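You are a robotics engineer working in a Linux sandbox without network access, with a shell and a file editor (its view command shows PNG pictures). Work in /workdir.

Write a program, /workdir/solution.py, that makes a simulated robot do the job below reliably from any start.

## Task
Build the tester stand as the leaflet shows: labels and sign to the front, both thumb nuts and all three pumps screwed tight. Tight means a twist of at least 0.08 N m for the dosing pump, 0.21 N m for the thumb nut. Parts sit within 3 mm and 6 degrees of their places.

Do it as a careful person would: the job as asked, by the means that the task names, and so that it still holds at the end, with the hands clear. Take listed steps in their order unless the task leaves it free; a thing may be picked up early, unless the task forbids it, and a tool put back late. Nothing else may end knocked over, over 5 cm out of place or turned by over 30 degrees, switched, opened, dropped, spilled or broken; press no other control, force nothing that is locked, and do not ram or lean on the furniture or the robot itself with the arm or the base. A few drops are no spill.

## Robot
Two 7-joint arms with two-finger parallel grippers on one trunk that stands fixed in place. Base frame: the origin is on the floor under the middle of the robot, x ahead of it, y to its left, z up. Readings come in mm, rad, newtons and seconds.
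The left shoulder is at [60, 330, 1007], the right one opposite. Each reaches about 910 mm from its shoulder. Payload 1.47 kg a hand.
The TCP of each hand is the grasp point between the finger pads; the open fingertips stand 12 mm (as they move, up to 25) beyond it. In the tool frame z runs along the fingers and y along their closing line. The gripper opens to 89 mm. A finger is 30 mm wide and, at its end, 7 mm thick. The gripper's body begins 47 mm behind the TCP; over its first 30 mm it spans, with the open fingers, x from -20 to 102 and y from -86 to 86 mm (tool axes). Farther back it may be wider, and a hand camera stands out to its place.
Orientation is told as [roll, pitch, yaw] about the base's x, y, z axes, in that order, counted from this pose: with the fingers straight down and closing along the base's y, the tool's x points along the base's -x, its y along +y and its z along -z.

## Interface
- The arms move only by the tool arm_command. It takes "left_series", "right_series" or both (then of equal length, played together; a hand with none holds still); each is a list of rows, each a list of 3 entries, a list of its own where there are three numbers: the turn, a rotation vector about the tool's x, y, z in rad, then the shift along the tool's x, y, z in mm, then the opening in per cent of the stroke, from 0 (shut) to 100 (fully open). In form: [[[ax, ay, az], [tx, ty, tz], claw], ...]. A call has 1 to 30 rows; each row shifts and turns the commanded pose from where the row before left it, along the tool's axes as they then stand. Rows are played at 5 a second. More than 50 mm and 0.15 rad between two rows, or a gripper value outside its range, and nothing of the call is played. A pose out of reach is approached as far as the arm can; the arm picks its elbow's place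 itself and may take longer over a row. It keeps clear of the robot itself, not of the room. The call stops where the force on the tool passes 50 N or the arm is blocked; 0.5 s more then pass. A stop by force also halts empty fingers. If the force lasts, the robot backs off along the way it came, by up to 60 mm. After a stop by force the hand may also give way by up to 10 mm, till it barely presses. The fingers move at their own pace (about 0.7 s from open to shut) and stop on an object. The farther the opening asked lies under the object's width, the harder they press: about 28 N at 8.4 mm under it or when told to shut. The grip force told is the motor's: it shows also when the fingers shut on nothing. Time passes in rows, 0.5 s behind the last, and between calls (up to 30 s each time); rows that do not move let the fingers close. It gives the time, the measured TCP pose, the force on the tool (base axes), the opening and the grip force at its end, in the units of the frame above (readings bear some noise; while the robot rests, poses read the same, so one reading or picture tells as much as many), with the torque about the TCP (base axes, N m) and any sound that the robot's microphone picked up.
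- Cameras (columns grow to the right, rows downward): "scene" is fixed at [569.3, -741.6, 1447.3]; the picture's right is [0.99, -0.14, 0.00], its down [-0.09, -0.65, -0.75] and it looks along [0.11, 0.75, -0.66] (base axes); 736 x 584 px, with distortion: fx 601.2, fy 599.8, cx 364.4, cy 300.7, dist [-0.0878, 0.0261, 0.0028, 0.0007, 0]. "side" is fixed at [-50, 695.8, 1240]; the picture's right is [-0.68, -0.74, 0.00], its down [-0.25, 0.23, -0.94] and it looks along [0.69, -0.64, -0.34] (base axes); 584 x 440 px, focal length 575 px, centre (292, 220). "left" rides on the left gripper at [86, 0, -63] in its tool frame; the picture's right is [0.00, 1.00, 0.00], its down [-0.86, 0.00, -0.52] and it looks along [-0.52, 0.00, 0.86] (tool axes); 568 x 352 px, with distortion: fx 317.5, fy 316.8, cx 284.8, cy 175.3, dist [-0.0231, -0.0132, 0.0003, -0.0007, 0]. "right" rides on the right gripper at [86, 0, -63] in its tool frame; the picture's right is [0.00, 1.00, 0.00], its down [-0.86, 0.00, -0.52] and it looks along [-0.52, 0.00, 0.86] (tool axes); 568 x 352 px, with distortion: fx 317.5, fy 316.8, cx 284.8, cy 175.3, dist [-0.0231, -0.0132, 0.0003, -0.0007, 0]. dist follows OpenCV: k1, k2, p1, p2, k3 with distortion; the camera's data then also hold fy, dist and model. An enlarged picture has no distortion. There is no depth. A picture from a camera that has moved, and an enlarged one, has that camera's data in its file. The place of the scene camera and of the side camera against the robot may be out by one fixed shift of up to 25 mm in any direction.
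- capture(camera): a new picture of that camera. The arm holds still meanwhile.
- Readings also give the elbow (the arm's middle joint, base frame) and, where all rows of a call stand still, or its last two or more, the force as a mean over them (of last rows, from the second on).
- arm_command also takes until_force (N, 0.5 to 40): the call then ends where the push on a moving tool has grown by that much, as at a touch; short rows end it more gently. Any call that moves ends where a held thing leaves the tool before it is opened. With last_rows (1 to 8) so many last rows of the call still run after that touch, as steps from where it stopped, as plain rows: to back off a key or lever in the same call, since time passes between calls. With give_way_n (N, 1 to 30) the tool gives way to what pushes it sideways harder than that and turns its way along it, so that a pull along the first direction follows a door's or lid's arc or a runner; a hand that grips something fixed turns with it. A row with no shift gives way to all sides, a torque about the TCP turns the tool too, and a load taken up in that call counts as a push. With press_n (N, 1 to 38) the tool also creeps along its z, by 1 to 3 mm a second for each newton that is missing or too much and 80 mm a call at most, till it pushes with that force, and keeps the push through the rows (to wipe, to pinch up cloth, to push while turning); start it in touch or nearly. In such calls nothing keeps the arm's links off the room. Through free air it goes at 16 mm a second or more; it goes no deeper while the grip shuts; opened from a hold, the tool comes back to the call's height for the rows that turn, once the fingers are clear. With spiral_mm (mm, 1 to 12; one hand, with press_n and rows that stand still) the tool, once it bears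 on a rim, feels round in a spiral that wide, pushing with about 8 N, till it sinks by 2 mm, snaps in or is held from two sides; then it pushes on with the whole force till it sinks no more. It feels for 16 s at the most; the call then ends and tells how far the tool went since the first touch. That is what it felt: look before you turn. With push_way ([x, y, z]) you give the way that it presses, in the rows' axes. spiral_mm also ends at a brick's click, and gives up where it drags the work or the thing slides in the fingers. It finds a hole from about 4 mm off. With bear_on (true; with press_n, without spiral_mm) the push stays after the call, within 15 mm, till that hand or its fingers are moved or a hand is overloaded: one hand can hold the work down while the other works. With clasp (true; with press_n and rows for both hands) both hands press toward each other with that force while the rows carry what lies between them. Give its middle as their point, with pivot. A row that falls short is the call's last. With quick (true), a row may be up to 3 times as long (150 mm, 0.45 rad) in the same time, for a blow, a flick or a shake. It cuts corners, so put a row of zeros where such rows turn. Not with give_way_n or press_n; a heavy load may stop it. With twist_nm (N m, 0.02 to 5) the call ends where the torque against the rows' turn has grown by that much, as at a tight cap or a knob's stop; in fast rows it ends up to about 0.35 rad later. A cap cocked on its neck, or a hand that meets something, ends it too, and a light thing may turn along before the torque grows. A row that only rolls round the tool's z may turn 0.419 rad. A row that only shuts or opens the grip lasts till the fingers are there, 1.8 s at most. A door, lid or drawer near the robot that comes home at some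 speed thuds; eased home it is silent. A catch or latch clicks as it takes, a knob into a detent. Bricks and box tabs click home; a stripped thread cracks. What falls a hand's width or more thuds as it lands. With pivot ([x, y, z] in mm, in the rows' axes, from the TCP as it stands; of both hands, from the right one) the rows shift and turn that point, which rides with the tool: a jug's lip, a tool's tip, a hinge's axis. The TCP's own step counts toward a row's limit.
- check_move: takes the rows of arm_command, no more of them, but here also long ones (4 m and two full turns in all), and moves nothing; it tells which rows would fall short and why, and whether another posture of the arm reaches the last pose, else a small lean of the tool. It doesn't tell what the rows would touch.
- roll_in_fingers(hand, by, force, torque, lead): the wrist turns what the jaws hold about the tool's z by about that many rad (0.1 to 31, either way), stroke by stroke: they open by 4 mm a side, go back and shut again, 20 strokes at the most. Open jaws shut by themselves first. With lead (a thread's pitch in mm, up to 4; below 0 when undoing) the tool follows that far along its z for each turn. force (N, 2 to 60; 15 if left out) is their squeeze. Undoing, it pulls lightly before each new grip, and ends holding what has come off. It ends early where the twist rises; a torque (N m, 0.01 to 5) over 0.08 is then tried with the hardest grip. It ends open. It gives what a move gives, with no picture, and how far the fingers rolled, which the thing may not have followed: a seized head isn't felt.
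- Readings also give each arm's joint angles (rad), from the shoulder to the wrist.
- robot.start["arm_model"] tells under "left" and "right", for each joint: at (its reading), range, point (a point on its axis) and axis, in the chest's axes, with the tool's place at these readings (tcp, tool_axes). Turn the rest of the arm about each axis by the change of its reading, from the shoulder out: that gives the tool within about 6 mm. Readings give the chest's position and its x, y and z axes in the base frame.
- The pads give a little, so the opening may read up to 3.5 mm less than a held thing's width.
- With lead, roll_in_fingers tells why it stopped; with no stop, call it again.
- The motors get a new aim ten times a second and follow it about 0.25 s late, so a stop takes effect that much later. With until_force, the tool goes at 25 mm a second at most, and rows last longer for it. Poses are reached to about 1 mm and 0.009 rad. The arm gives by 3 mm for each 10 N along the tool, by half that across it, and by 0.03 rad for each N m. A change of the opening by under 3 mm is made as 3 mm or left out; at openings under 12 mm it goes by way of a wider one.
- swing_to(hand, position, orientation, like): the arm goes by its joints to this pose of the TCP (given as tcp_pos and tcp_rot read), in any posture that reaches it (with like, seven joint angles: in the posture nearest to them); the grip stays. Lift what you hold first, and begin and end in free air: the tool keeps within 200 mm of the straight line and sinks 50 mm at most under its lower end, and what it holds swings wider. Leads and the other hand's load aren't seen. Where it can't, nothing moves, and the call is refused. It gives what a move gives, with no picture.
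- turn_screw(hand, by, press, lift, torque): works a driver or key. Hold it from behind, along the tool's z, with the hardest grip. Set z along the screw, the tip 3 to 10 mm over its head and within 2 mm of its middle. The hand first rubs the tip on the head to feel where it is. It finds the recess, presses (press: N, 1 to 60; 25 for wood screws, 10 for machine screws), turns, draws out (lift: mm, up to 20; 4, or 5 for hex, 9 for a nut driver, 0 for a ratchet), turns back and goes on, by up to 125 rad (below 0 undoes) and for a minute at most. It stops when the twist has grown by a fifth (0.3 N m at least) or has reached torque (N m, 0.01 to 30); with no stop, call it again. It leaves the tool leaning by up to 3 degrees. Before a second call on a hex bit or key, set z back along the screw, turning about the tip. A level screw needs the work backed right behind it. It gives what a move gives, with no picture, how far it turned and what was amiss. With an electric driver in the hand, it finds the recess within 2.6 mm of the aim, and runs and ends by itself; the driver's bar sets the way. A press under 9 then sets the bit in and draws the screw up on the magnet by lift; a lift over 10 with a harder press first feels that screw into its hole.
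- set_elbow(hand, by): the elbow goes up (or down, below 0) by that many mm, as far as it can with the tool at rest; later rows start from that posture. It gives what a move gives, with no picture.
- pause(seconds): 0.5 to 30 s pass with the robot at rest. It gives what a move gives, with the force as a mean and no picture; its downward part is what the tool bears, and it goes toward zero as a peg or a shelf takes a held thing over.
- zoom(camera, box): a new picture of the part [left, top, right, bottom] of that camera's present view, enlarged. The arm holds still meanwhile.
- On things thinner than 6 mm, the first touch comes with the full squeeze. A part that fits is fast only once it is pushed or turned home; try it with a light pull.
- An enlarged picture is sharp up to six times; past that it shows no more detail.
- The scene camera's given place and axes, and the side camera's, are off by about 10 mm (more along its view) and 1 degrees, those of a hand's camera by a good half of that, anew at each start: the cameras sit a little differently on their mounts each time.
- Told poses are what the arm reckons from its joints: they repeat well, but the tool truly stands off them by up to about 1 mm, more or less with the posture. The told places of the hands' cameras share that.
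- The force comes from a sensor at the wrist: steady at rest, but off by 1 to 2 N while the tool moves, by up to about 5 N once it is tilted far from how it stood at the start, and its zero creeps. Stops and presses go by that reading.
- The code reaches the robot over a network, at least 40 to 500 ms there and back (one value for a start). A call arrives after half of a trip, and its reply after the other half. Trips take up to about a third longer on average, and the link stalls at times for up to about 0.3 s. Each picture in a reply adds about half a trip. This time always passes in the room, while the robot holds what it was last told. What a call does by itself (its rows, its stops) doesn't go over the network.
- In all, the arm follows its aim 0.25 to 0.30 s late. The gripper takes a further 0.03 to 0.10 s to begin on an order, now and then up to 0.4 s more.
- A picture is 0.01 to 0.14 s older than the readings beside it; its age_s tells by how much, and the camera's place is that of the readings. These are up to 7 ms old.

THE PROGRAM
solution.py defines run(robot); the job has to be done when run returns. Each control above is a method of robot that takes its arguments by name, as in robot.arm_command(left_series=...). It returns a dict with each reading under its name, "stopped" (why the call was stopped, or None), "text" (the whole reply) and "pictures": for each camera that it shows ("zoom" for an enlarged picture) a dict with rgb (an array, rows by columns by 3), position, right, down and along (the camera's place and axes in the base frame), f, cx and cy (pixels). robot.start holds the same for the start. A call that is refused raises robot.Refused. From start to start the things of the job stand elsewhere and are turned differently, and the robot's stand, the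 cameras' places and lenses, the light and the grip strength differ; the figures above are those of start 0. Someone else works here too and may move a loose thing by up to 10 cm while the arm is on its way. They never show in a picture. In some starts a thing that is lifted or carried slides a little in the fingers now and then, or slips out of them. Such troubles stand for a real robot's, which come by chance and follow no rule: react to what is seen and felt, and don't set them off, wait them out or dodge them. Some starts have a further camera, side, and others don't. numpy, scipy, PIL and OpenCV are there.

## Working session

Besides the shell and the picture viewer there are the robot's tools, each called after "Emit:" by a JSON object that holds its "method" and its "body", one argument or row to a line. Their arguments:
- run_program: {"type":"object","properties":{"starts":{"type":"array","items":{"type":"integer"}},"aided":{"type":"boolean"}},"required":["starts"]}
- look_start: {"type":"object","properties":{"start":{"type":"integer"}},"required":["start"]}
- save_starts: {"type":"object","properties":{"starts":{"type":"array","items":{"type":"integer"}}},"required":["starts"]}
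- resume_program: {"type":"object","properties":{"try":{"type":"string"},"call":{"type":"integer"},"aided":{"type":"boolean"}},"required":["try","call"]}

Start 0 reads:
clock: 0.0
left_tcp_pos: [388.7, 558.7, 1092.5]
left_tcp_rot: [0.0, 0.002, 0.0]
left_wrist_force: [0.0, 0.0, 0.0]
left_moment: [0.0, 0.0, 0.0]
left_width: 88.8
left_gripper_force: 0.1
left_joint angles: [-0.578, -0.26, -0.026, 1.951, -0.009, 1.45, 2.539]
left_elbow: [39.1, 318.0, 1304.0]
right_tcp_pos: [385.9, -255.0, 1078.7]
right_tcp_rot: [-0.002, -0.002, 0.0]
right_wrist_force: [0.0, 0.0, 0.0]
right_moment: [0.0, 0.0, 0.0]
right_width: 88.8
right_gripper_force: 0.0
right_joint angles: [1.302, -0.744, -0.723, 2.152, -0.466, 1.59, -2.426]
right_elbow: [48.0, -502.1, 1248.9]
chest position: [-0.2, 0.0, 1007.0]
chest axes: [[1.0, -0.0004, 0.0], [0.0004, 1.0, 0.0], [0.0, 0.0, 1.0]]
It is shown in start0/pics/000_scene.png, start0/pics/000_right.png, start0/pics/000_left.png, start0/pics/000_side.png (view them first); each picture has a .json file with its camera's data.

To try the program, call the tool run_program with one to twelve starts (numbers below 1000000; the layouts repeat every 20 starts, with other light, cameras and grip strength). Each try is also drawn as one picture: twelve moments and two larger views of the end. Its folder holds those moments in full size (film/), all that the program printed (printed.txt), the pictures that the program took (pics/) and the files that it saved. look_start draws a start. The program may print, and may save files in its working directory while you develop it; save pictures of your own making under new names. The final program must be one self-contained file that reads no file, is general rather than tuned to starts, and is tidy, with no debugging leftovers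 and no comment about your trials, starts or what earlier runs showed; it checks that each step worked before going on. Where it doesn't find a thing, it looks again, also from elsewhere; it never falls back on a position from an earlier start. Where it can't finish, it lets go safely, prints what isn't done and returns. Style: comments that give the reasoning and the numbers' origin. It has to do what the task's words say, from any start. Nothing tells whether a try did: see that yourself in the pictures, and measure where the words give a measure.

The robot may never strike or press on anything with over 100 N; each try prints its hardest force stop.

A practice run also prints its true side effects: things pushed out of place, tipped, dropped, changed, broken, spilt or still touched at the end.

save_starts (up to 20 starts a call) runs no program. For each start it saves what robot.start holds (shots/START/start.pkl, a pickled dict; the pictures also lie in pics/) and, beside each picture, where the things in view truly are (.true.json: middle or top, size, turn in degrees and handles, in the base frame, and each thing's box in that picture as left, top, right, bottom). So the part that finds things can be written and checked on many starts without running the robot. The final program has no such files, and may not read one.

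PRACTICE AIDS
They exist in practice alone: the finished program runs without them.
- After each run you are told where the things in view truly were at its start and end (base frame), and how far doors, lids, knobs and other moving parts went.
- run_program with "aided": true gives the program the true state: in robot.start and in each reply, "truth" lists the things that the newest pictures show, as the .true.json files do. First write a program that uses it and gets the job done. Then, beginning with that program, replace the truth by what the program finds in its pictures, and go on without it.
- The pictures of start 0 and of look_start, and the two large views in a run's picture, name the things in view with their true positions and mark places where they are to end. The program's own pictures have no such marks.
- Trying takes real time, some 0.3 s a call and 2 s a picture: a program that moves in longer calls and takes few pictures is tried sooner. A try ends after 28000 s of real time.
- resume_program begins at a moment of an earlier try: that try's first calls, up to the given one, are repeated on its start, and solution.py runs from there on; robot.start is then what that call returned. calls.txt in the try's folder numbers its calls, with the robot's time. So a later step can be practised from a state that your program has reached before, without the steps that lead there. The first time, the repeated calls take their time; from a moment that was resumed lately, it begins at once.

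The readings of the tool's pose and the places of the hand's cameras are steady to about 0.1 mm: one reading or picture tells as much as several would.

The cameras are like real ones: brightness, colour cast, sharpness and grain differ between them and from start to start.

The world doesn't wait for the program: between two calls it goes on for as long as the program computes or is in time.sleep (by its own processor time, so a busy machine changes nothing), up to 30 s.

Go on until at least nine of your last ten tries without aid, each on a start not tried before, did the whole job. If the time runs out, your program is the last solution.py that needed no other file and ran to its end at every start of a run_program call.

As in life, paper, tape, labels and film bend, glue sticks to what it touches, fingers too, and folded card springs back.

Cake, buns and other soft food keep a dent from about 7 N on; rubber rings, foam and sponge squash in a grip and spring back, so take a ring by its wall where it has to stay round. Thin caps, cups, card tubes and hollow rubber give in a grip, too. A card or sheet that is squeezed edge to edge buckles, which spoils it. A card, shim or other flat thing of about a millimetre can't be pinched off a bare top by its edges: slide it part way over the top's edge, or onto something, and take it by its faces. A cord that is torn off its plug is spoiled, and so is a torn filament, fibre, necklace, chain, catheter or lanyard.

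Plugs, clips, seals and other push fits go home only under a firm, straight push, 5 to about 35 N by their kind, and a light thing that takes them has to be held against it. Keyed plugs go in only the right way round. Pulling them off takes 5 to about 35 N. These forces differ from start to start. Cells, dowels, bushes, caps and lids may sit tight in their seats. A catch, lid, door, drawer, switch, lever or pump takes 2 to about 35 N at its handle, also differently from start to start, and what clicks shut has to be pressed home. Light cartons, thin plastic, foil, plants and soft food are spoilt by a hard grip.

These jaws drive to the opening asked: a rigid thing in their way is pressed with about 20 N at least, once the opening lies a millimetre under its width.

```bash
cd /workdir; ls -laR . | head -50; cat start0/pics/*.json; nproc; free -g; python3 -c "import cv2, numpy, scipy; print(cv2.__version__, numpy.__version__, scipy.__version__)"; pip list 2>/dev/null
```

```text
.:
total 16
drwxr-xr-x  4 agent agent 4096 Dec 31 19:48 .
drwxr-xr-x 22 root  root  4096 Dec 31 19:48 ..
drwxr-xr-x  2 agent agent 4096 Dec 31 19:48 pics
drwxr-xr-x  3 agent agent 4096 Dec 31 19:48 start0

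./pics:
total 8
drwxr-xr-x 2 agent agent 4096 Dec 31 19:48 .
drwxr-xr-x 4 agent agent 4096 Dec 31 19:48 ..

./start0:
total 12
drwxr-xr-x 3 agent agent 4096 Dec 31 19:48 .
drwxr-xr-x 4 agent agent 4096 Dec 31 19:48 ..
drwxr-xr-x 2 agent agent 4096 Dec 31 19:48 pics

./start0/pics:
total 1464
drwxr-xr-x 2 agent agent   4096 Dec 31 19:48 .
drwxr-xr-x 3 agent agent   4096 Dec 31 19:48 ..
-rw-r--r-- 1 agent agent    273 Jan  1  1970 000_left.json
-rw-r--r-- 1 agent agent 261058 Jan  1  1970 000_left.png
-rw-r--r-- 1 agent agent    271 Jan  1  1970 000_right.json
-rw-r--r-- 1 agent agent 238608 Jan  1  1970 000_right.png
-rw-r--r-- 1 agent agent    273 Jan  1  1970 000_scene.json
-rw-r--r-- 1 agent agent 552210 Jan  1  1970 000_scene.png
-rw-r--r-- 1 agent agent    195 Jan  1  1970 000_side.json
-rw-r--r-- 1 agent agent 413839 Jan  1  1970 000_side.png
{"position": [303.3, 559.3, 1155.3], "right": [0.0006, 1.0, 0.0017], "down": [0.8567, -0.0014, 0.5159], "along": [0.5159, 0.0011, -0.8567], "f": 317.5, "cx": 284.8, "cy": 175.3, "fy": 316.8, "dist": [-0.0231, -0.0132, 0.0003, -0.0007, 0], "model": "radial", "age_s": 0.085}{"position": [299.3, -255.7, 1140.2], "right": [0.0002, 1.0, -0.0003], "down": [0.855, -0.0, 0.5187], "along": [0.5187, -0.0003, -0.855], "f": 317.5, "cx": 284.8, "cy": 175.3, "fy": 316.8, "dist": [-0.0231, -0.0132, 0.0003, -0.0007, 0], "model": "radial", "age_s": 0.071}{"position": [569.3, -741.6, 1447.3], "right": [0.99, -0.1408, 0.0], "down": [-0.0923, -0.6493, -0.7549], "along": [0.1063, 0.7474, -0.6559], "f": 601.2, "cx": 364.4, "cy": 300.7, "fy": 599.8, "dist": [-0.0878, 0.0261, 0.0028, 0.0007, 0], "model": "radial", "age_s": 0.099}{"position": [-50.0, 695.8, 1240.0], "right": [-0.6757, -0.7371, 0.0], "down": [-0.2513, 0.2304, -0.9401], "along": [0.693,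 -0.6352, -0.341], "f": 575.2, "cx": 292.0, "cy": 220.0, "age_s": 0.066}2
               total        used        free      shared  buff/cache   available
Mem:               3           0           3           0           0           3
Swap:              0           0           0
4.12.0 2.3.5 1.16.1
```

View /workdir/start0/pics/000_scene.png

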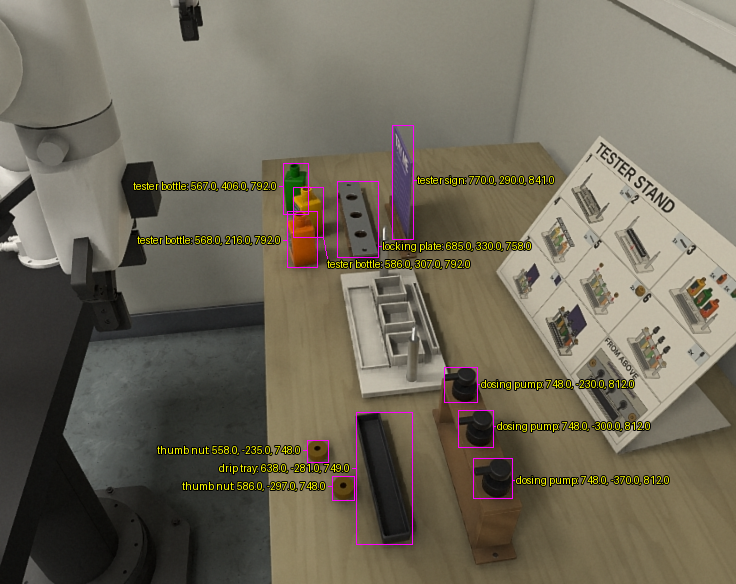

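View /workdir/start0/pics/000_right.png

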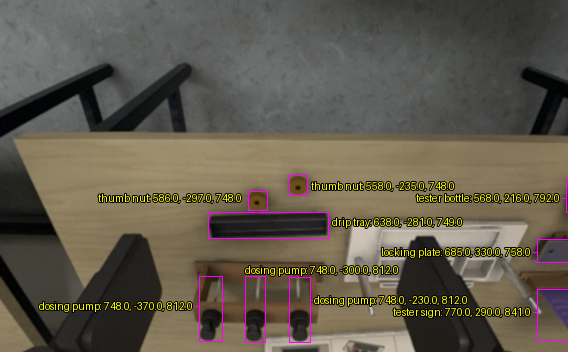

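View /workdir/start0/pics/000_left.png

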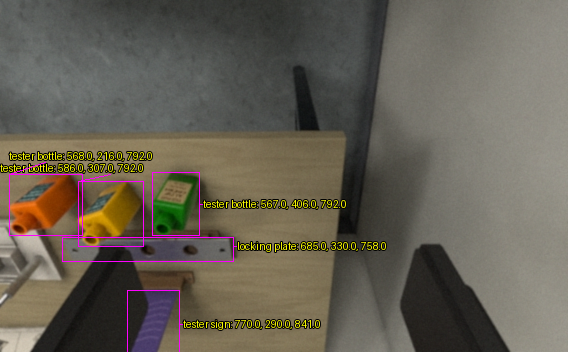

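View /workdir/start0/pics/000_side.png

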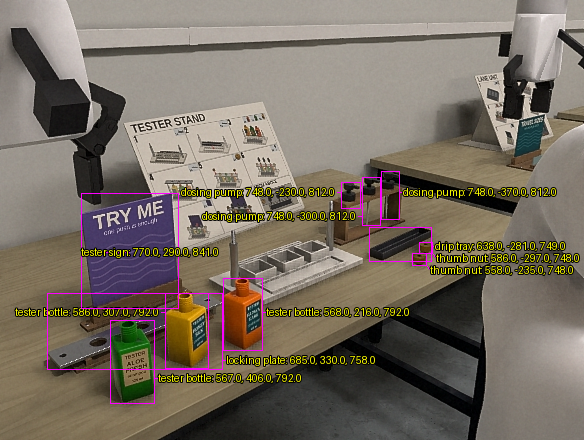

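Emit:
{"method": "save_starts", "body": {
  "starts": [0,1,2,3,4,5,6,7,8,9,10,11,12,13,14,15,16,17,18,19]
}}

```text
shots/0: start.pkl, pics/000_scene.true.json, pics/000_right.true.json, pics/000_left.true.json, pics/000_side.true.json
shots/1: start.pkl, pics/000_scene.true.json, pics/000_right.true.json, pics/000_left.true.json, pics/000_side.true.json
shots/2: start.pkl, pics/000_scene.true.json, pics/000_right.true.json, pics/000_left.true.json, pics/000_side.true.json
shots/3: start.pkl, pics/000_scene.true.json, pics/000_right.true.json, pics/000_left.true.json, pics/000_side.true.json
shots/4: start.pkl, pics/000_scene.true.json, pics/000_right.true.json, pics/000_left.true.json, pics/000_side.true.json
shots/5: start.pkl, pics/000_scene.true.json, pics/000_right.true.json, pics/000_left.true.json, pics/000_side.true.json
shots/6: start.pkl, pics/000_scene.true.json, pics/000_right.true.json, pics/000_left.true.json, pics/000_side.true.json
shots/7: start.pkl, pics/000_scene.true.json, pics/000_right.true.json, pics/000_left.true.json, pics/000_side.true.json
shots/8: start.pkl, pics/000_scene.true.json, pics/000_right.true.json, pics/000_left.true.json, pics/000_side.true.json
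shots/9: start.pkl, pics/000_scene.true.json, pics/000_right.true.json, pics/000_left.true.json, pics/000_side.true.json
shots/10: start.pkl, pics/000_scene.true.json, pics/000_right.true.json, pics/000_left.true.json, pics/000_side.true.json
shots/11: start.pkl, pics/000_scene.true.json, pics/000_right.true.json, pics/000_left.true.json, pics/000_side.true.json
shots/12: start.pkl, pics/000_scene.true.json, pics/000_right.true.json, pics/000_left.true.json, pics/000_side.true.json
shots/13: start.pkl, pics/000_scene.true.json, pics/000_right.true.json, pics/000_left.true.json, pics/000_side.true.json
shots/14: start.pkl, pics/000_scene.true.json, pics/000_right.true.json, pics/000_left.true.json, pics/000_side.true.json
shots/15: start.pkl, pics/000_scene.true.json, pics/000_right.true.json, pics/000_left.true.json, pics/000_side.true.json
shots/16: start.pkl, pics/000_scene.true.json, pics/000_right.true.json, pics/000_left.true.json, pics/000_side.true.json
shots/17: start.pkl, pics/000_scene.true.json, pics/000_right.true.json, pics/000_left.true.json, pics/000_side.true.json
shots/18: start.pkl, pics/000_scene.true.json, pics/000_right.true.json, pics/000_left.true.json, pics/000_side.true.json
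shots/19: start.pkl, pics/000_scene.true.json, pics/000_right.true.json, pics/000_left.true.json, pics/000_side.true.json
```

Emit:
{"method": "look_start", "body": {
  "start": 1
}}

```text
clock: 0.0
left_tcp_pos: [383.6, 78.5, 1090.4]
left_tcp_rot: [0.0, 0.0, 0.0]
left_wrist_force: [0.0, 0.0, 0.0]
left_moment: [0.0, 0.0, 0.0]
left_width: 88.8
left_gripper_force: 0.1
left_joint angles: [0.817, -0.232, -0.136, 1.929, -0.031, 1.443, -2.452]
left_elbow: [54.0, 346.9, 1304.2]
right_tcp_pos: [407.1, -219.8, 1033.5]
right_tcp_rot: [0.0, -0.001, -0.002]
right_wrist_force: [0.0, 0.0, 0.0]
right_moment: [0.0, 0.0, 0.0]
right_width: 88.8
right_gripper_force: 0.0
right_joint angles: [1.368, -0.632, -0.817, 2.208, -0.452, 1.415, -2.407]
right_elbow: [68.1, -479.1, 1265.0]
chest position: [0.1, -0.0, 1007.2]
chest axes: [[1.0, -0.0004, 0.0], [0.0004, 1.0, 0.0], [0.0, 0.0, 1.0]]
pictures: runs/002_start1/pics/000_scene.png, runs/002_start1/pics/000_right.png, runs/002_start1/pics/000_left.png, runs/002_start1/pics/000_side.png
```

```bash
cd /workdir; ls -R shots/0 runs; cat shots/0/pics/000_scene.true.json; echo; python3 -c "
import pickle
s=pickle.load(open('shots/0/start.pkl','rb'))
for k,v in s.items():
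    if k=='pictures':
        for c,p in v.items(): print(c,{a:(b if a!='rgb' else b.shape) for a,b in p.items()})
    else: print(k,v)
"
```

```text
runs:
002_start1

runs/002_start1:
pics

runs/002_start1/pics:
000_left.json
000_left.png
000_right.json
000_right.png
000_scene.json
000_scene.png
000_side.json
000_side.png

shots/0:
pics
start.pkl

shots/0/pics:
000_left.json
000_left.png
000_left.true.json
000_right.json
000_right.png
000_right.true.json
000_scene.json
000_scene.png
000_scene.true.json
000_side.json
000_side.png
000_side.true.json
{"time_s": 0.0, "things": [{"name": "tester bottle", "centre": [586.0, 307.0, 792.0], "size": [44.0, 44.0, 104.0], "yaw": -70.0, "tilt": 0, "foot_top_z": [740.0, 844.0], "box": [293, 187, 323, 237]}, {"name": "tester bottle", "centre": [567.0, 406.0, 792.0], "size": [44.0, 44.0, 104.0], "yaw": -103.0, "tilt": 0, "foot_top_z": [740.0, 844.0], "box": [283, 163, 308, 214]}, {"name": "tester bottle", "centre": [568.0, 216.0, 792.0], "size": [44.0, 44.0, 104.0], "yaw": -81.0, "tilt": 0, "foot_top_z": [740.0, 844.0], "box": [287, 211, 317, 267]}, {"name": "locking plate", "centre": [685.0, 330.0, 758.0], "size": [280.0, 48.0, 5.0], "yaw": -90.0, "tilt": 0, "foot_top_z": [756.0, 761.0], "box": [337, 181, 378, 257]}, {"name": "drip tray", "centre": [638.0, -281.0, 749.0], "size": [190.0, 36.0, 18.0], "yaw": -87.0, "tilt": 0, "foot_top_z": [740.0, 758.0], "box": [356, 412, 412, 544]}, {"name": "tester sign", "centre": [770.0, 290.0, 841.0], "size": [160.0, 4.0, 190.0], "yaw": -90.0, "tilt": 0, "foot_top_z": [746.0, 936.0], "box": [392, 125, 413, 239]}, {"name": "dosing pump", "centre": [748.0, -230.0, 812.0], "size": [31.0, 45.0, 116.0], "yaw": -90.0, "tilt": 0, "foot_top_z": [754.0, 870.0], "box": [444, 367, 477, 402]}, {"name": "dosing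 pump", "centre": [748.0, -300.0, 812.0], "size": [31.0, 45.0, 116.0], "yaw": -90.0, "tilt": 0, "foot_top_z": [754.0, 870.0], "box": [458, 410, 493, 447]}, {"name": "dosing pump", "centre": [748.0, -370.0, 812.0], "size": [31.0, 45.0, 116.0], "yaw": -90.0, "tilt": 0, "foot_top_z": [754.0, 870.0], "box": [473, 458, 512, 498]}, {"name": "thumb nut", "centre": [558.0, -235.0, 748.0], "size": [28.0, 28.0, 17.0], "yaw": -74.0, "tilt": 0, "foot_top_z": [740.0, 757.0], "box": [307, 440, 328, 462]}, {"name": "thumb nut", "centre": [586.0, -297.0, 748.0], "size": [28.0, 28.0, 17.0], "yaw": -90.0, "tilt": 0, "foot_top_z": [740.0, 757.0], "box": [332, 476, 354, 500]}]}
stopped None
text clock: 0.0
left_tcp_pos: [388.7, 558.7, 1092.5]
left_tcp_rot: [0.0, 0.002, 0.0]
left_wrist_force: [0.0, 0.0, 0.0]
left_moment: [0.0, 0.0, 0.0]
left_width: 88.8
left_gripper_force: 0.1
left_joint angles: [-0.578, -0.26, -0.026, 1.951, -0.009, 1.45, 2.539]
left_elbow: [39.1, 318.0, 1304.0]
right_tcp_pos: [385.9, -255.0, 1078.7]
right_tcp_rot: [-0.002, -0.002, 0.0]
right_wrist_force: [0.0, 0.0, 0.0]
right_moment: [0.0, 0.0, 0.0]
right_width: 88.8
right_gripper_force: 0.0
right_joint angles: [1.302, -0.744, -0.723, 2.152, -0.466, 1.59, -2.426]
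right_elbow: [48.0, -502.1, 1248.9]
chest position: [-0.2, 0.0, 1007.0]
chest axes: [[1.0, -0.0004, 0.0], [0.0004, 1.0, 0.0], [0.0, 0.0, 1.0]]
clock 0.0
left_tcp_pos [388.7, 558.7, 1092.5]
left_tcp_rot [0.0, 0.002, 0.0]
left_wrist_force [0.0, 0.0, 0.0]
left_moment [0.0, 0.0, 0.0]
left_width 88.8
left_gripper_force 0.1
left_joint angles [-0.578, -0.26, -0.026, 1.951, -0.009, 1.45, 2.539]
left_elbow [39.1, 318.0, 1304.0]
right_tcp_pos [385.9, -255.0, 1078.7]
right_tcp_rot [-0.002, -0.002, 0.0]
right_wrist_force [0.0, 0.0, 0.0]
right_moment [0.0, 0.0, 0.0]
right_width 88.8
right_gripper_force 0.0
right_joint angles [1.302, -0.744, -0.723, 2.152, -0.466, 1.59, -2.426]
right_elbow [48.0, -502.1, 1248.9]
chest position [-0.2, 0.0, 1007.0]
chest axes [[1.0, -0.0004, 0.0], [0.0004, 1.0, 0.0], [0.0, 0.0, 1.0]]
scene {'position': array([ 569.3, -741.6, 1447.3]), 'right': array([ 0.99  , -0.1408,  0.    ]), 'down': array([-0.0923, -0.6493, -0.7549]), 'along': array([ 0.1063,  0.7474, -0.6559]), 'f': 601.2, 'cx': 364.4, 'cy': 300.7, 'fy': 599.8, 'dist': array([-0.0878,  0.0261,  0.0028,  0.0007,  0.    ]), 'model': 'radial', 'age_s': 0.099, 'rgb': (584, 736, 3)}
right {'position': array([ 299.3, -255.7, 1140.2]), 'right': array([ 2.e-04,  1.e+00, -3.e-04]), 'down': array([ 0.855 , -0.    ,  0.5187]), 'along': array([ 5.187e-01, -3.000e-04, -8.550e-01]), 'f': 317.5, 'cx': 284.8, 'cy': 175.3, 'fy': 316.8, 'dist': array([-0.0231, -0.0132,  0.0003, -0.0007,  0.    ]), 'model': 'radial', 'age_s': 0.071, 'rgb': (352, 568, 3)}
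left {'position': array([ 303.3,  559.3, 1155.3]), 'right': array([6.0e-04, 1.0e+00, 1.7e-03]), 'down': array([ 0.8567, -0.0014,  0.5159]), 'along': array([ 0.5159,  0.0011, -0.8567]), 'f': 317.5, 'cx': 284.8, 'cy': 175.3, 'fy': 316.8, 'dist': array([-0.0231, -0.0132,  0.0003, -0.0007,  0.    ]), 'model': 'radial', 'age_s': 0.085, 'rgb': (352, 568, 3)}
side {'position': array([ -50. ,  695.8, 1240. ]), 'right': array([-0.6757, -0.7371,  0.    ]), 'down': array([-0.2513,  0.2304, -0.9401]), 'along': array([ 0.693 , -0.6352, -0.341 ]), 'f': 575.2, 'cx': 292.0, 'cy': 220.0, 'age_s': 0.066, 'rgb': (440, 584, 3)}
arm_model {'left': {'at': [-0.57823, -0.26058, -0.02548, 1.95198, -0.00785, 1.45089, 2.53963], 'range': [[-3.05433, 3.05433], [-2.02458, 2.05949], [-3.05433, 3.05433], [-0.05236, 3.15905], [-3.05433, 3.05433], [-1.65806, 3.10669], [-3.05433, 3.05433]], 'point': [[60.0, 330.0, 0.0], [60.0, 330.0, 0.0], [-3.2, 288.7, 283.1], [38.5, 317.6, 296.6], [326.1, 515.8, 332.3], [326.1, 515.8, 332.3], [388.7, 558.9, 235.3]], 'axis': [[0.0, 0.0, -1.0], [-0.5466, 0.8374, 0.0], [0.2158, 0.1408, -0.9662], [-0.567, 0.8237, -0.0066], [-0.8182, -0.5622, 0.1204], [-0.5662, 0.8243, 0.0013], [0.0014, -0.0006, 1.0]], 'slides': [False, False, False, False, False, False, False], 'tcp': [388.5, 559.0, 85.5], 'tool_axes': [[-1.0, 0.0002, 0.0013], [0.0002, 1.0, 0.0006], [-0.0014, 0.0006, -1.0]]}, 'right': {'at': [1.30184, -0.74316, -0.72187, 2.15269, -0.466, 1.58999, -2.42531], 'range': [[-3.05433, 3.05433], [-2.02458, 2.05949], [-3.05433, 3.05433], [-0.05236, 3.15905], [-3.05433, 3.05433], [-1.65806, 3.10669], [-3.05433, 3.05433]], 'point': [[60.0, -330.0, 0.0], [60.0, -330.0, 0.0], [7.3, -521.1, 215.7], [48.5, -502.4, 242.4], [328.4, -304.4, 318.4], [328.4, -304.4, 318.4], [385.9, -254.6, 221.5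]], 'axis': [[0.0, 0.0, 1.0], [-0.964, 0.2657, 0.0], [-0.1798, -0.6523, 0.7363], [-0.5943, 0.6685, 0.4471], [0.7537, 0.6569, 0.0196], [-0.657, 0.7539, -0.0023], [0.0018, -0.0014, -1.0]], 'slides': [False, False, False, False, False, False, False], 'tcp': [386.1, -254.8, 71.7], 'tool_axes': [[-1.0, -0.0004, -0.0018], [-0.0004, 1.0, -0.0014], [0.0018, -0.0014, -1.0]]}}
```

View /workdir/runs/002_start1/pics/000_scene.png

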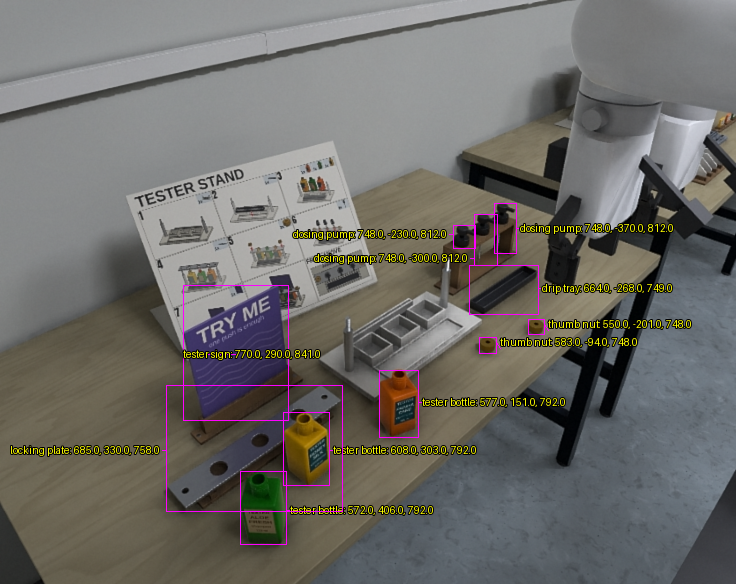

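```bash
cd /workdir; python3 -c "
import pickle,json,glob
import numpy as np
from PIL import Image
for i in range(20):
    s=pickle.load(open(f'shots/{i}/start.pkl','rb'))
    th={}
    for f in glob.glob(f'shots/{i}/pics/*.true.json'):
        for t in json.load(open(f))['things']:
            th[(t['name'],tuple(t['centre']))]=t
    print(i, 'L',s['left_tcp_pos'],s['left_joint angles'],'R',s['right_tcp_pos'],s['right_joint angles'],s['chest position'], list(s['pictures']), s['pictures']['scene']['position'],s['pictures']['left']['f'],s['pictures']['left']['rgb'].shape)
    print('   ',[(k[0][-6:],k[1][:2],t['yaw']) for k,t in sorted(th.items())])
for j in range(0,20,6):
    ims=[Image.open(f'shots/{i}/pics/000_scene.png').resize((736,584)) for i in range(j,min(20,j+6))]
    W=Image.new('RGB',(736*3,584*2))
    for k,im in enumerate(ims): W.paste(im,((k%3)*736,(k//3)*584))
    W.save(f'pics/m{j}.png')
"
```

```text
0 L [388.7, 558.7, 1092.5] [-0.578, -0.26, -0.026, 1.951, -0.009, 1.45, 2.539] R [385.9, -255.0, 1078.7] [1.302, -0.744, -0.723, 2.152, -0.466, 1.59, -2.426] [-0.2, 0.0, 1007.0] ['scene', 'right', 'left', 'side'] [ 569.3 -741.6 1447.3] 317.5 (352, 568, 3)
    [('g pump', (748.0, -370.0), -90.0), ('g pump', (748.0, -300.0), -90.0), ('g pump', (748.0, -230.0), -90.0), ('p tray', (638.0, -281.0), -87.0), (' plate', (685.0, 330.0), -90.0), ('bottle', (567.0, 406.0), -103.0), ('bottle', (568.0, 216.0), -81.0), ('bottle', (586.0, 307.0), -70.0), ('r sign', (770.0, 290.0), -90.0), ('mb nut', (558.0, -235.0), -74.0), ('mb nut', (586.0, -297.0), -90.0)]
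1 L [383.6, 78.5, 1090.4] [0.817, -0.232, -0.136, 1.929, -0.031, 1.443, -2.452] R [407.1, -219.8, 1033.5] [1.368, -0.632, -0.817, 2.208, -0.452, 1.415, -2.407] [0.1, -0.0, 1007.2] ['scene', 'right', 'left', 'side'] [ 167.2  625.3 1418.5] 317.5 (352, 568, 3)
    [('g pump', (748.0, -370.0), -90.0), ('g pump', (748.0, -300.0), -90.0), ('g pump', (748.0, -230.0), -90.0), ('p tray', (664.0, -268.0), -91.0), (' plate', (685.0, 330.0), -90.0), ('bottle', (572.0, 406.0), -137.0), ('bottle', (577.0, 151.0), -111.0), ('bottle', (608.0, 303.0), -88.0), ('r sign', (770.0, 290.0), -90.0), ('mb nut', (550.0, -201.0), -91.0), ('mb nut', (583.0, -94.0), -74.0)]
2 L [381.7, 85.9, 1062.3] [0.661, -0.255, -0.012, 2.033, -0.002, 1.365, -2.492] R [412.0, -210.8, 1048.8] [1.386, -0.593, -0.812, 2.149, -0.422, 1.438, -2.416] [-0.2, 0.1, 1007.1] ['scene', 'right', 'left', 'side'] [ 411.5  625.7 1556.7] 317.5 (352, 568, 3)
    [('g pump', (748.0, -370.0), -90.0), ('g pump', (748.0, -300.0), -90.0), ('g pump', (748.0, -230.0), -90.0), ('p tray', (615.0, -262.0), -104.0), (' plate', (685.0, 330.0), -90.0), ('bottle', (542.0, 411.0), -118.0), ('bottle', (553.0, 110.0), -99.0), ('bottle', (580.0, 296.0), -68.0), ('r sign', (770.0, 290.0), -90.0), ('mb nut', (535.0, -291.0), -105.0), ('mb nut', (542.0, -121.0), -97.0)]
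3 L [454.4, 87.8, 1028.7] [0.49, -0.054, 0.059, 1.925, 0.003, 1.272, -2.594] R [393.2, -243.4, 1098.6] [1.335, -0.689, -0.726, 2.068, -0.435, 1.618, -2.428] [-0.0, 0.2, 1006.9] ['scene', 'right', 'left', 'side'] [ 480.6 -465.2 1658.7] 317.5 (352, 568, 3)
    [('g pump', (748.0, -370.0), -90.0), ('g pump', (748.0, -300.0), -90.0), ('g pump', (748.0, -230.0), -90.0), ('p tray', (611.0, -264.0), -87.0), (' plate', (685.0, 330.0), -90.0), ('bottle', (540.0, 410.0), -113.0), ('bottle', (560.0, 209.0), -81.0), ('bottle', (586.0, 312.0), -93.0), ('r sign', (770.0, 290.0), -90.0), ('d base', (700.0, 0.0), -90.0), ('mb nut', (543.0, -270.0), -105.0), ('mb nut', (548.0, -218.0), -116.0)]
4 L [381.3, 89.7, 1104.0] [0.86, -0.26, -0.185, 1.913, -0.047, 1.484, -2.456] R [416.0, -201.7, 1036.4] [1.41, -0.565, -0.841, 2.162, -0.417, 1.396, -2.41] [0.0, -0.2, 1006.9] ['scene', 'right', 'left', 'side'] [ 505.2 -656.9 1502.5] 317.5 (352, 568, 3)
    [('g pump', (748.0, -370.0), -90.0), ('g pump', (748.0, -300.0), -90.0), ('g pump', (748.0, -230.0), -90.0), ('p tray', (651.0, -296.0), -89.0), (' plate', (685.0, 330.0), -90.0), ('bottle', (559.0, 200.0), -104.0), ('bottle', (574.0, 296.0), -74.0), ('bottle', (609.0, 414.0), -105.0), ('r sign', (770.0, 290.0), -90.0), ('mb nut', (549.0, -212.0), -61.0), ('mb nut', (577.0, -282.0), -76.0)]
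5 L [380.5, 92.3, 1060.6] [0.876, -0.279, -0.206, 2.053, -0.058, 1.361, -2.456] R [401.4, -230.6, 1055.6] [1.337, -0.66, -0.773, 2.171, -0.445, 1.485, -2.421] [0.1, 0.1, 1007.0] ['scene', 'right', 'left', 'side'] [ 505.7 -595.4 1593.2] 317.5 (352, 568, 3)
    [('g pump', (748.0, -370.0), -90.0), ('g pump', (748.0, -300.0), -90.0), ('g pump', (748.0, -230.0), -90.0), ('p tray', (676.0, -271.0), -96.0), (' plate', (685.0, 330.0), -90.0), ('bottle', (555.0, 98.0), -59.0), ('bottle', (570.0, 307.0), -83.0), ('bottle', (571.0, 402.0), -112.0), ('r sign', (770.0, 290.0), -90.0), ('mb nut', (541.0, -252.0), -67.0), ('mb nut', (594.0, -183.0), -85.0)]
6 L [449.7, 108.5, 1037.8] [0.574, -0.106, -0.056, 1.955, -0.003, 1.292, -2.621] R [432.5, -238.6, 1086.0] [1.637, -0.75, -0.942, 1.981, -0.585, 1.648, -2.344] [-0.0, -0.0, 1006.8] ['scene', 'right', 'left', 'side'] [ 531.9 -635.9 1558.2] 317.5 (352, 568, 3)
    [('g pump', (748.0, -370.0), -90.0), ('g pump', (748.0, -300.0), -90.0), ('g pump', (748.0, -230.0), -90.0), ('p tray', (639.0, -278.0), -70.0), (' plate', (685.0, 330.0), -90.0), ('bottle', (546.0, 298.0), -83.0), ('bottle', (557.0, 398.0), -137.0), ('bottle', (614.0, 252.0), -84.0), ('r sign', (770.0, 290.0), -90.0), ('d base', (700.0, 0.0), -90.0), ('mb nut', (533.0, -315.0), -65.0), ('mb nut', (555.0, -186.0), -60.0)]
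7 L [443.5, 133.5, 1055.7] [0.929, -0.182, -0.414, 1.965, -0.075, 1.344, -2.604] R [409.6, -215.3, 1033.8] [1.379, -0.616, -0.824, 2.197, -0.443, 1.407, -2.407] [0.1, 0.0, 1007.1] ['scene', 'right', 'left', 'side'] [ 443.7 -624.4 1549.8] 317.5 (352, 568, 3)
    [('g pump', (748.0, -370.0), -90.0), ('g pump', (748.0, -300.0), -90.0), ('g pump', (748.0, -230.0), -90.0), ('p tray', (677.0, -334.0), -94.0), (' plate', (685.0, 330.0), -90.0), ('bottle', (575.0, 397.0), -75.0), ('bottle', (591.0, 191.0), -93.0), ('bottle', (594.0, 295.0), -61.0), ('r sign', (770.0, 290.0), -90.0), ('d base', (700.0, 0.0), -90.0), ('mb nut', (558.0, -221.0), -102.0), ('mb nut', (585.0, -284.0), -68.0)]
8 L [380.0, 94.8, 1089.1] [0.874, -0.281, -0.204, 1.974, -0.058, 1.442, -2.456] R [378.4, -266.3, 1089.2] [1.288, -0.777, -0.7, 2.14, -0.471, 1.639, -2.429] [0.0, 0.0, 1007.0] ['scene', 'right', 'left', 'side'] [ 347.4 -503.9 1595.9] 317.5 (352, 568, 3)
    [('g pump', (748.0, -370.0), -90.0), ('g pump', (748.0, -300.0), -90.0), ('g pump', (748.0, -230.0), -90.0), ('p tray', (634.0, -264.0), -99.0), (' plate', (685.0, 330.0), -90.0), ('bottle', (568.0, 293.0), -95.0), ('bottle', (571.0, 422.0), -112.0), ('bottle', (606.0, 198.0), -80.0), ('r sign', (770.0, 290.0), -90.0), ('mb nut', (536.0, -256.0), -116.0), ('mb nut', (565.0, -336.0), -87.0)]
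9 L [446.0, 123.6, 1014.8] [0.901, -0.145, -0.386, 2.049, -0.058, 1.227, -2.604] R [304.4, -647.2, 1116.1] [-0.852, -0.251, -0.052, 1.874, -0.012, 1.517, 2.239] [-0.1, 0.0, 1006.9] ['scene', 'right', 'left', 'side'] [  979.6 -1209.7  1742.3] 317.5 (352, 568, 3)
    [('g pump', (748.0, -370.0), -90.0), ('g pump', (748.0, -300.0), -90.0), ('g pump', (748.0, -230.0), -90.0), ('p tray', (668.0, -313.0), -89.0), (' plate', (685.0, 330.0), -90.0), ('bottle', (562.0, 318.0), -97.0), ('bottle', (563.0, 417.0), -112.0), ('bottle', (568.0, 149.0), -98.0), ('r sign', (770.0, 290.0), -90.0), ('d base', (700.0, 0.0), -90.0), ('mb nut', (554.0, -309.0), -112.0), ('mb nut', (563.0, -177.0), -124.0)]
10 L [384.2, 75.4, 1080.7] [0.696, -0.225, -0.026, 1.953, -0.007, 1.414, -2.471] R [384.2, -257.0, 1091.5] [1.306, -0.744, -0.709, 2.117, -0.459, 1.627, -2.428] [0.1, -0.0, 1007.0] ['scene', 'right', 'left', 'side'] [ 382.1  636.1 1565.8] 317.5 (352, 568, 3)
    [('g pump', (748.0, -370.0), -90.0), ('g pump', (748.0, -300.0), -90.0), ('g pump', (748.0, -230.0), -90.0), ('p tray', (643.0, -266.0), -96.0), (' plate', (685.0, 330.0), -90.0), ('bottle', (546.0, 310.0), -98.0), ('bottle', (574.0, 198.0), -82.0), ('bottle', (575.0, 417.0), -125.0), ('r sign', (770.0, 290.0), -90.0), ('mb nut', (540.0, -260.0), -112.0), ('mb nut', (580.0, -206.0), -103.0)]
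11 L [379.7, 96.0, 1120.9] [0.674, -0.262, -0.035, 1.871, -0.01, 1.532, -2.501] R [397.1, -237.2, 1052.0] [1.321, -0.688, -0.766, 2.196, -0.459, 1.489, -2.419] [-0.1, 0.0, 1006.9] ['scene', 'right', 'left', 'side'] [ 472.9  629.9 1570.3] 317.5 (352, 568, 3)
    [('g pump', (748.0, -370.0), -90.0), ('g pump', (748.0, -300.0), -90.0), ('g pump', (748.0, -230.0), -90.0), ('p tray', (672.0, -257.0), -88.0), (' plate', (685.0, 330.0), -90.0), ('bottle', (546.0, 394.0), -86.0), ('bottle', (571.0, 140.0), -90.0), ('bottle', (582.0, 298.0), -103.0), ('r sign', (770.0, 290.0), -90.0), ('mb nut', (556.0, -266.0), -85.0), ('mb nut', (585.0, -216.0), -67.0)]
12 L [450.5, 105.9, 1022.2] [0.483, -0.094, 0.037, 1.986, 0.003, 1.25, -2.625] R [381.5, -262.0, 1067.8] [1.267, -0.768, -0.716, 2.199, -0.475, 1.571, -2.433] [0.1, -0.1, 1006.8] ['scene', 'right', 'left', 'side'] [  375.3 -1043.2  1533.7] 317.5 (352, 568, 3)
    [('g pump', (748.0, -370.0), -90.0), ('g pump', (748.0, -300.0), -90.0), ('g pump', (748.0, -230.0), -90.0), ('p tray', (681.0, -312.0), -92.0), (' plate', (685.0, 330.0), -90.0), ('bottle', (564.0, 304.0), -64.0), ('bottle', (574.0, 433.0), -112.0), ('bottle', (596.0, 191.0), -102.0), ('r sign', (770.0, 290.0), -90.0), ('d base', (700.0, 0.0), -90.0), ('mb nut', (524.0, -281.0), -88.0), ('mb nut', (565.0, -232.0), -117.0)]
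13 L [383.0, 81.6, 1077.5] [0.737, -0.243, -0.072, 1.977, -0.017, 1.407, -2.471] R [446.5, -331.6, 1015.1] [1.183, -0.609, -0.951, 2.187, -0.496, 1.365, -2.704] [0.1, 0.0, 1006.9] ['scene', 'right', 'left', 'side'] [ 375.   684.  1524.2] 317.5 (352, 568, 3)
    [('g pump', (748.0, -370.0), -90.0), ('g pump', (748.0, -300.0), -90.0), ('g pump', (748.0, -230.0), -90.0), ('p tray', (652.0, -301.0), -88.0), (' plate', (685.0, 330.0), -90.0), ('bottle', (556.0, 307.0), -67.0), ('bottle', (558.0, 123.0), -114.0), ('bottle', (563.0, 403.0), -116.0), ('r sign', (770.0, 290.0), -90.0), ('mb nut', (531.0, -307.0), -97.0), ('mb nut', (576.0, -226.0), -114.0)]
14 L [384.5, 74.2, 1055.5] [0.695, -0.225, -0.024, 2.023, -0.005, 1.344, -2.47] R [308.8, -643.6, 1021.5] [-0.859, -0.26, -0.038, 2.154, -0.009, 1.248, 2.25] [0.1, -0.1, 1007.0] ['scene', 'right', 'left', 'side'] [  640.3 -1276.3  1689.8] 317.5 (352, 568, 3)
    [('g pump', (748.0, -370.0), -90.0), ('g pump', (748.0, -300.0), -90.0), ('g pump', (748.0, -230.0), -90.0), ('p tray', (653.0, -332.0), -94.0), (' plate', (685.0, 330.0), -90.0), ('bottle', (554.0, 395.0), -131.0), ('bottle', (561.0, 223.0), -71.0), ('bottle', (592.0, 315.0), -90.0), ('r sign', (770.0, 290.0), -90.0), ('d base', (700.0, 0.0), -90.0), ('mb nut', (538.0, -299.0), -91.0), ('mb nut', (589.0, -239.0), -58.0)]
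15 L [435.2, 157.5, 1059.8] [0.698, -0.234, -0.237, 2.012, -0.056, 1.356, -2.662] R [414.7, -206.6, 1080.7] [1.393, -0.557, -0.791, 2.046, -0.387, 1.513, -2.433] [-0.1, 0.0, 1006.8] ['scene', 'right', 'left', 'side'] [ 345.3  706.1 1466.3] 317.5 (352, 568, 3)
    [('g pump', (748.0, -370.0), -90.0), ('g pump', (748.0, -300.0), -90.0), ('g pump', (748.0, -230.0), -90.0), ('p tray', (678.0, -286.0), -92.0), (' plate', (685.0, 330.0), -90.0), ('bottle', (552.0, 394.0), -83.0), ('bottle', (563.0, 150.0), -84.0), ('bottle', (586.0, 317.0), -107.0), ('r sign', (770.0, 290.0), -90.0), ('d base', (700.0, 0.0), -90.0), ('mb nut', (532.0, -169.0), -125.0), ('mb nut', (598.0, -239.0), -72.0)]
16 L [444.4, 129.0, 1030.9] [0.836, -0.161, -0.33, 2.021, -0.054, 1.274, -2.615] R [434.1, -336.4, 1049.1] [1.079, -0.6, -0.838, 2.138, -0.438, 1.449, -2.745] [0.1, 0.1, 1007.0] ['scene', 'right', 'left', 'side'] [  537.3 -1043.9  1563. ] 317.5 (352, 568, 3)
    [('g pump', (748.0, -370.0), -90.0), ('g pump', (748.0, -300.0), -90.0), ('g pump', (748.0, -230.0), -90.0), ('p tray', (680.0, -269.0), -89.0), (' plate', (685.0, 330.0), -90.0), ('bottle', (578.0, 288.0), -100.0), ('bottle', (583.0, 154.0), -88.0), ('bottle', (595.0, 357.0), -98.0), ('r sign', (770.0, 290.0), -90.0), ('d base', (700.0, 0.0), -90.0), ('mb nut', (541.0, -176.0), -105.0), ('mb nut', (581.0, -315.0), -68.0)]
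17 L [373.5, 116.8, 1114.4] [0.909, -0.333, -0.25, 1.943, -0.082, 1.524, -2.466] R [350.6, -174.5, 1097.1] [1.096, -0.564, -0.429, 2.128, -0.225, 1.536, -2.409] [0.0, -0.0, 1007.0] ['scene', 'right', 'left', 'side'] [ 462.7 -672.6 1464.6] 317.5 (352, 568, 3)
    [('g pump', (748.0, -370.0), -90.0), ('g pump', (748.0, -300.0), -90.0), ('g pump', (748.0, -230.0), -90.0), ('p tray', (620.0, -292.0), -93.0), (' plate', (685.0, 330.0), -90.0), ('bottle', (558.0, 213.0), -77.0), ('bottle', (594.0, 372.0), -114.0), ('bottle', (595.0, 301.0), -98.0), ('r sign', (770.0, 290.0), -90.0), ('mb nut', (542.0, -251.0), -91.0), ('mb nut', (555.0, -326.0), -90.0)]
18 L [454.9, 88.0, 1013.6] [0.499, -0.049, 0.049, 1.963, 0.002, 1.225, -2.595] R [375.2, -270.4, 1080.3] [1.269, -0.798, -0.7, 2.176, -0.48, 1.625, -2.431] [-0.0, 0.0, 1007.0] ['scene', 'right', 'left', 'side'] [ 400.7 -468.1 1669. ] 317.5 (352, 568, 3)
    [('g pump', (748.0, -370.0), -90.0), ('g pump', (748.0, -300.0), -90.0), ('g pump', (748.0, -230.0), -90.0), ('p tray', (676.0, -307.0), -82.0), (' plate', (685.0, 330.0), -90.0), ('bottle', (544.0, 205.0), -102.0), ('bottle', (576.0, 302.0), -68.0), ('bottle', (596.0, 429.0), -122.0), ('r sign', (770.0, 290.0), -90.0), ('d base', (700.0, 0.0), -90.0), ('mb nut', (555.0, -351.0), -68.0), ('mb nut', (580.0, -207.0), -108.0)]
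19 L [387.6, 54.7, 1093.7] [0.597, -0.169, 0.091, 1.861, 0.016, 1.45, -2.456] R [485.8, -346.4, 1039.9] [-1.166, -0.353, 0.972, 2.014, 0.298, 1.342, 2.85] [0.1, -0.1, 1007.0] ['scene', 'right', 'left', 'side'] [ 440.6  597.6 1603.5] 317.5 (352, 568, 3)
    [('g pump', (748.0, -370.0), -90.0), ('g pump', (748.0, -300.0), -90.0), ('g pump', (748.0, -230.0), -90.0), ('p tray', (662.0, -337.0), -93.0), (' plate', (685.0, 330.0), -90.0), ('bottle', (590.0, 155.0), -82.0), ('bottle', (599.0, 441.0), -114.0), ('bottle', (608.0, 311.0), -79.0), ('r sign', (770.0, 290.0), -90.0), ('mb nut', (558.0, -125.0), -60.0), ('mb nut', (576.0, -294.0), -75.0)]
```

View /workdir/pics/m0.png

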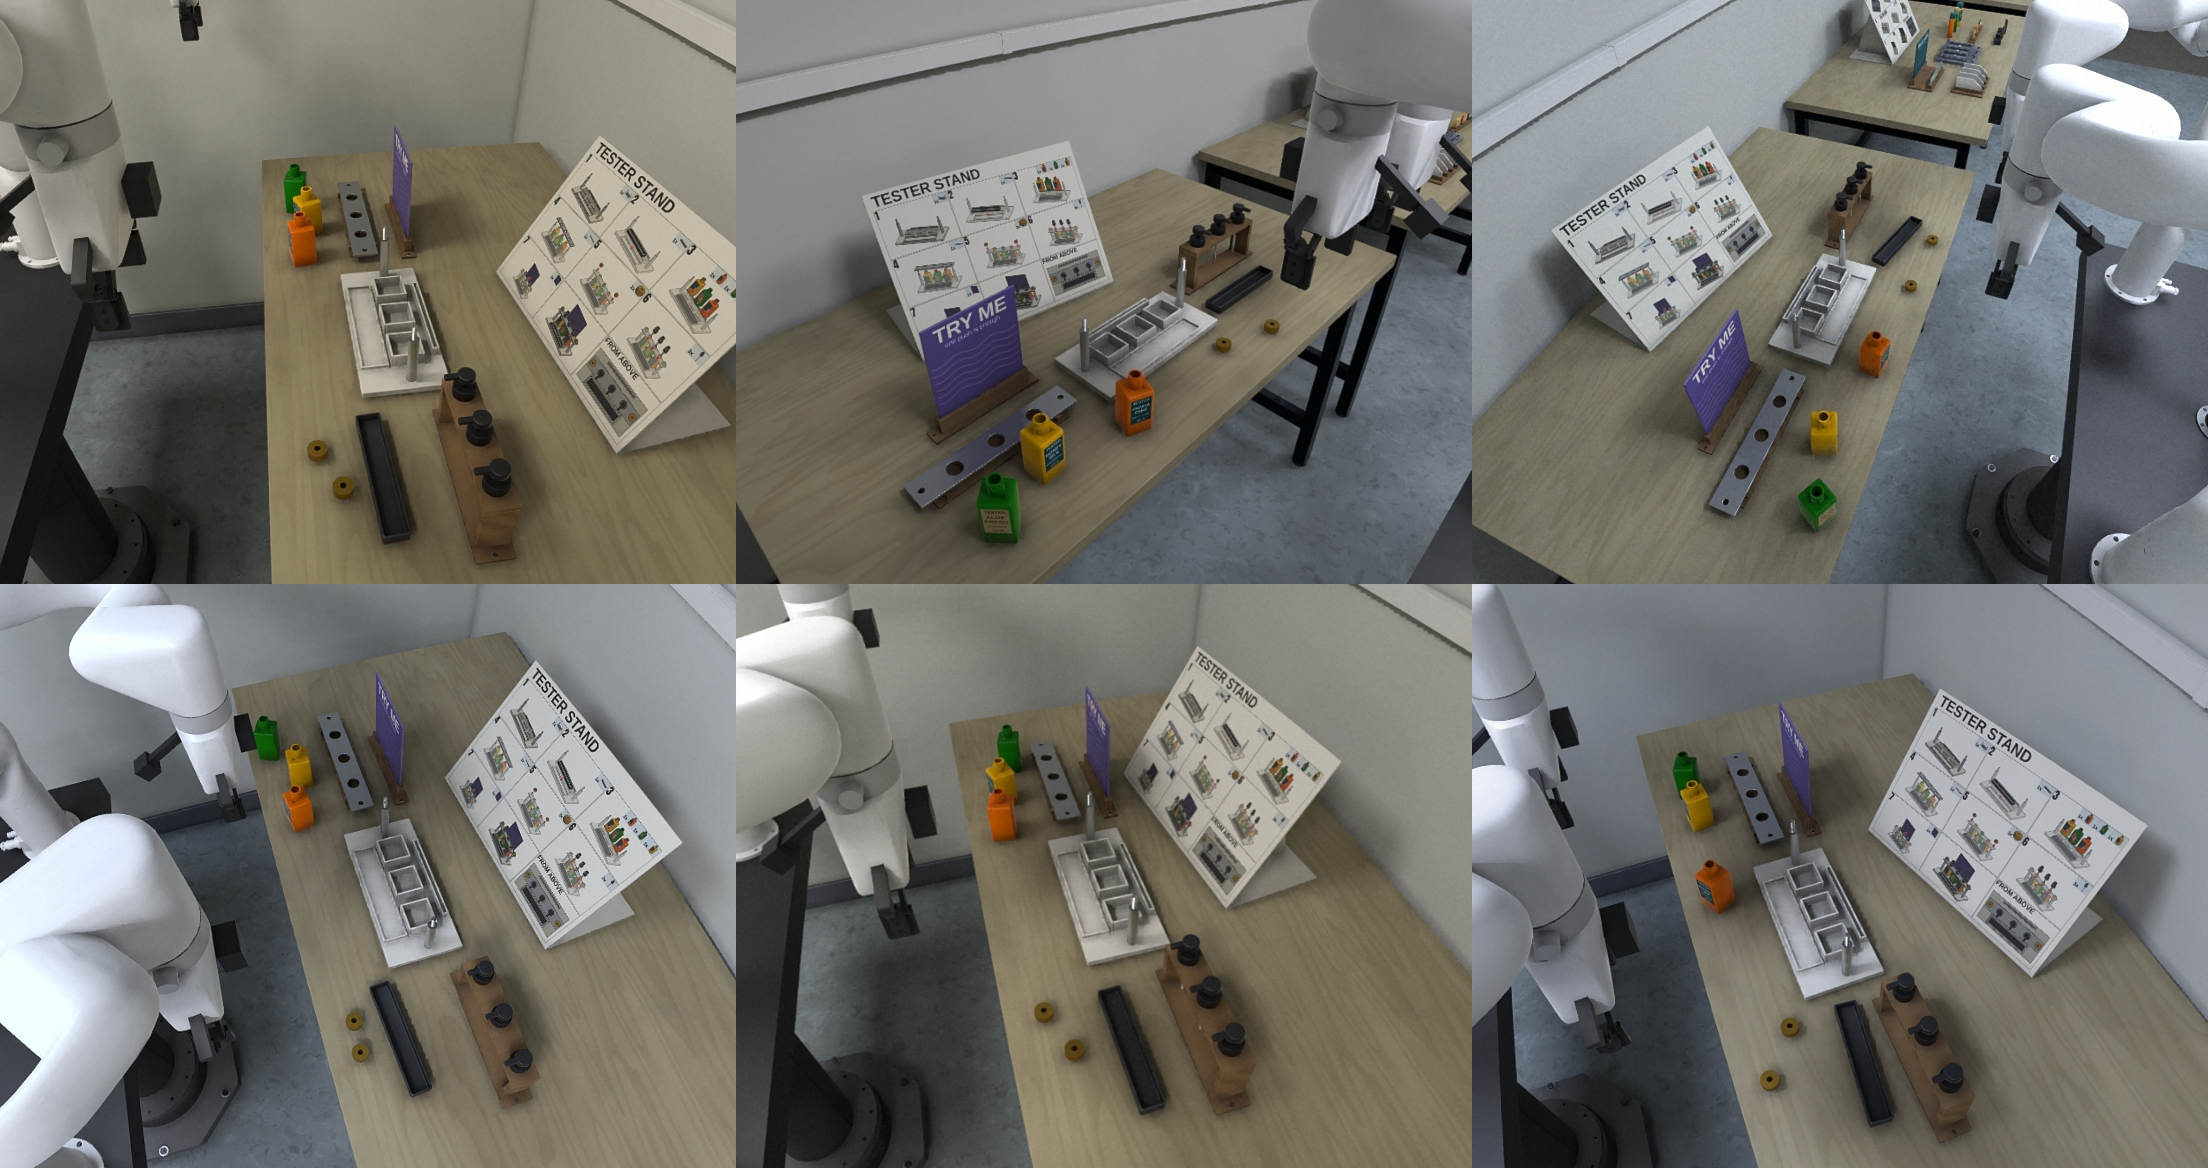

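```bash
cd /workdir; cat shots/3/pics/000_*.true.json | python3 -c "
import sys,re
t=sys.stdin.read()
print(set(re.findall(r'\{\"name\": \"[^\"]*base[^}]*\}',t)))"
cat > solution.py <<'EOF'
import numpy as np
from PIL import Image
def proj(c,P):
    d=np.array(P,float)-c['position']
    x,y,z=d@c['right'],d@c['down'],d@c['along']
    return c['cx']+c['f']*x/z,c['cy']+c['f']*y/z
def run(robot):
    s=robot.start
    for cam in ('scene','side'):
        c=s['pictures'][cam]
        pts=np.array([proj(c,p) for p in [(860,-190,740),(860,190,740),(1000,-190,1000),(1000,190,1000)]])
        h,w=c['rgb'].shape[:2]
        box=[max(0,pts[:,0].min()-20),max(0,pts[:,1].min()-20),min(w,pts[:,0].max()+20),min(h,pts[:,1].max()+20)]
        r=robot.zoom(camera=cam,box=[int(b) for b in box])
        print(r['text'])
        print({k:(v if k!='rgb' else v.shape) for k,v in r['pictures']['zoom'].items()})
EOF
```

```text
{'{"name": "tester stand base", "centre": [700.0, 0.0, 801.0], "size": [290.0, 136.0, 123.0], "yaw": -90.0, "tilt": 0, "foot_top_z": [740.0, 863.0], "box": [340, 206, 541, 301]}', '{"name": "tester stand base", "centre": [700.0, 0.0, 801.0], "size": [290.0, 136.0, 123.0], "yaw": -90.0, "tilt": 0, "foot_top_z": [740.0, 863.0], "box": [112, 212, 331, 331]}', '{"name": "tester stand base", "centre": [700.0, 0.0, 801.0], "size": [290.0, 136.0, 123.0], "yaw": -90.0, "tilt": 0, "foot_top_z": [740.0, 863.0], "box": [279, 183, 371, 298]}', '{"name": "tester stand base", "centre": [700.0, 0.0, 801.0], "size": [290.0, 136.0, 123.0], "yaw": -90.0, "tilt": 0, "foot_top_z": [740.0, 863.0], "box": [344, 213, 462, 385]}'}
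```

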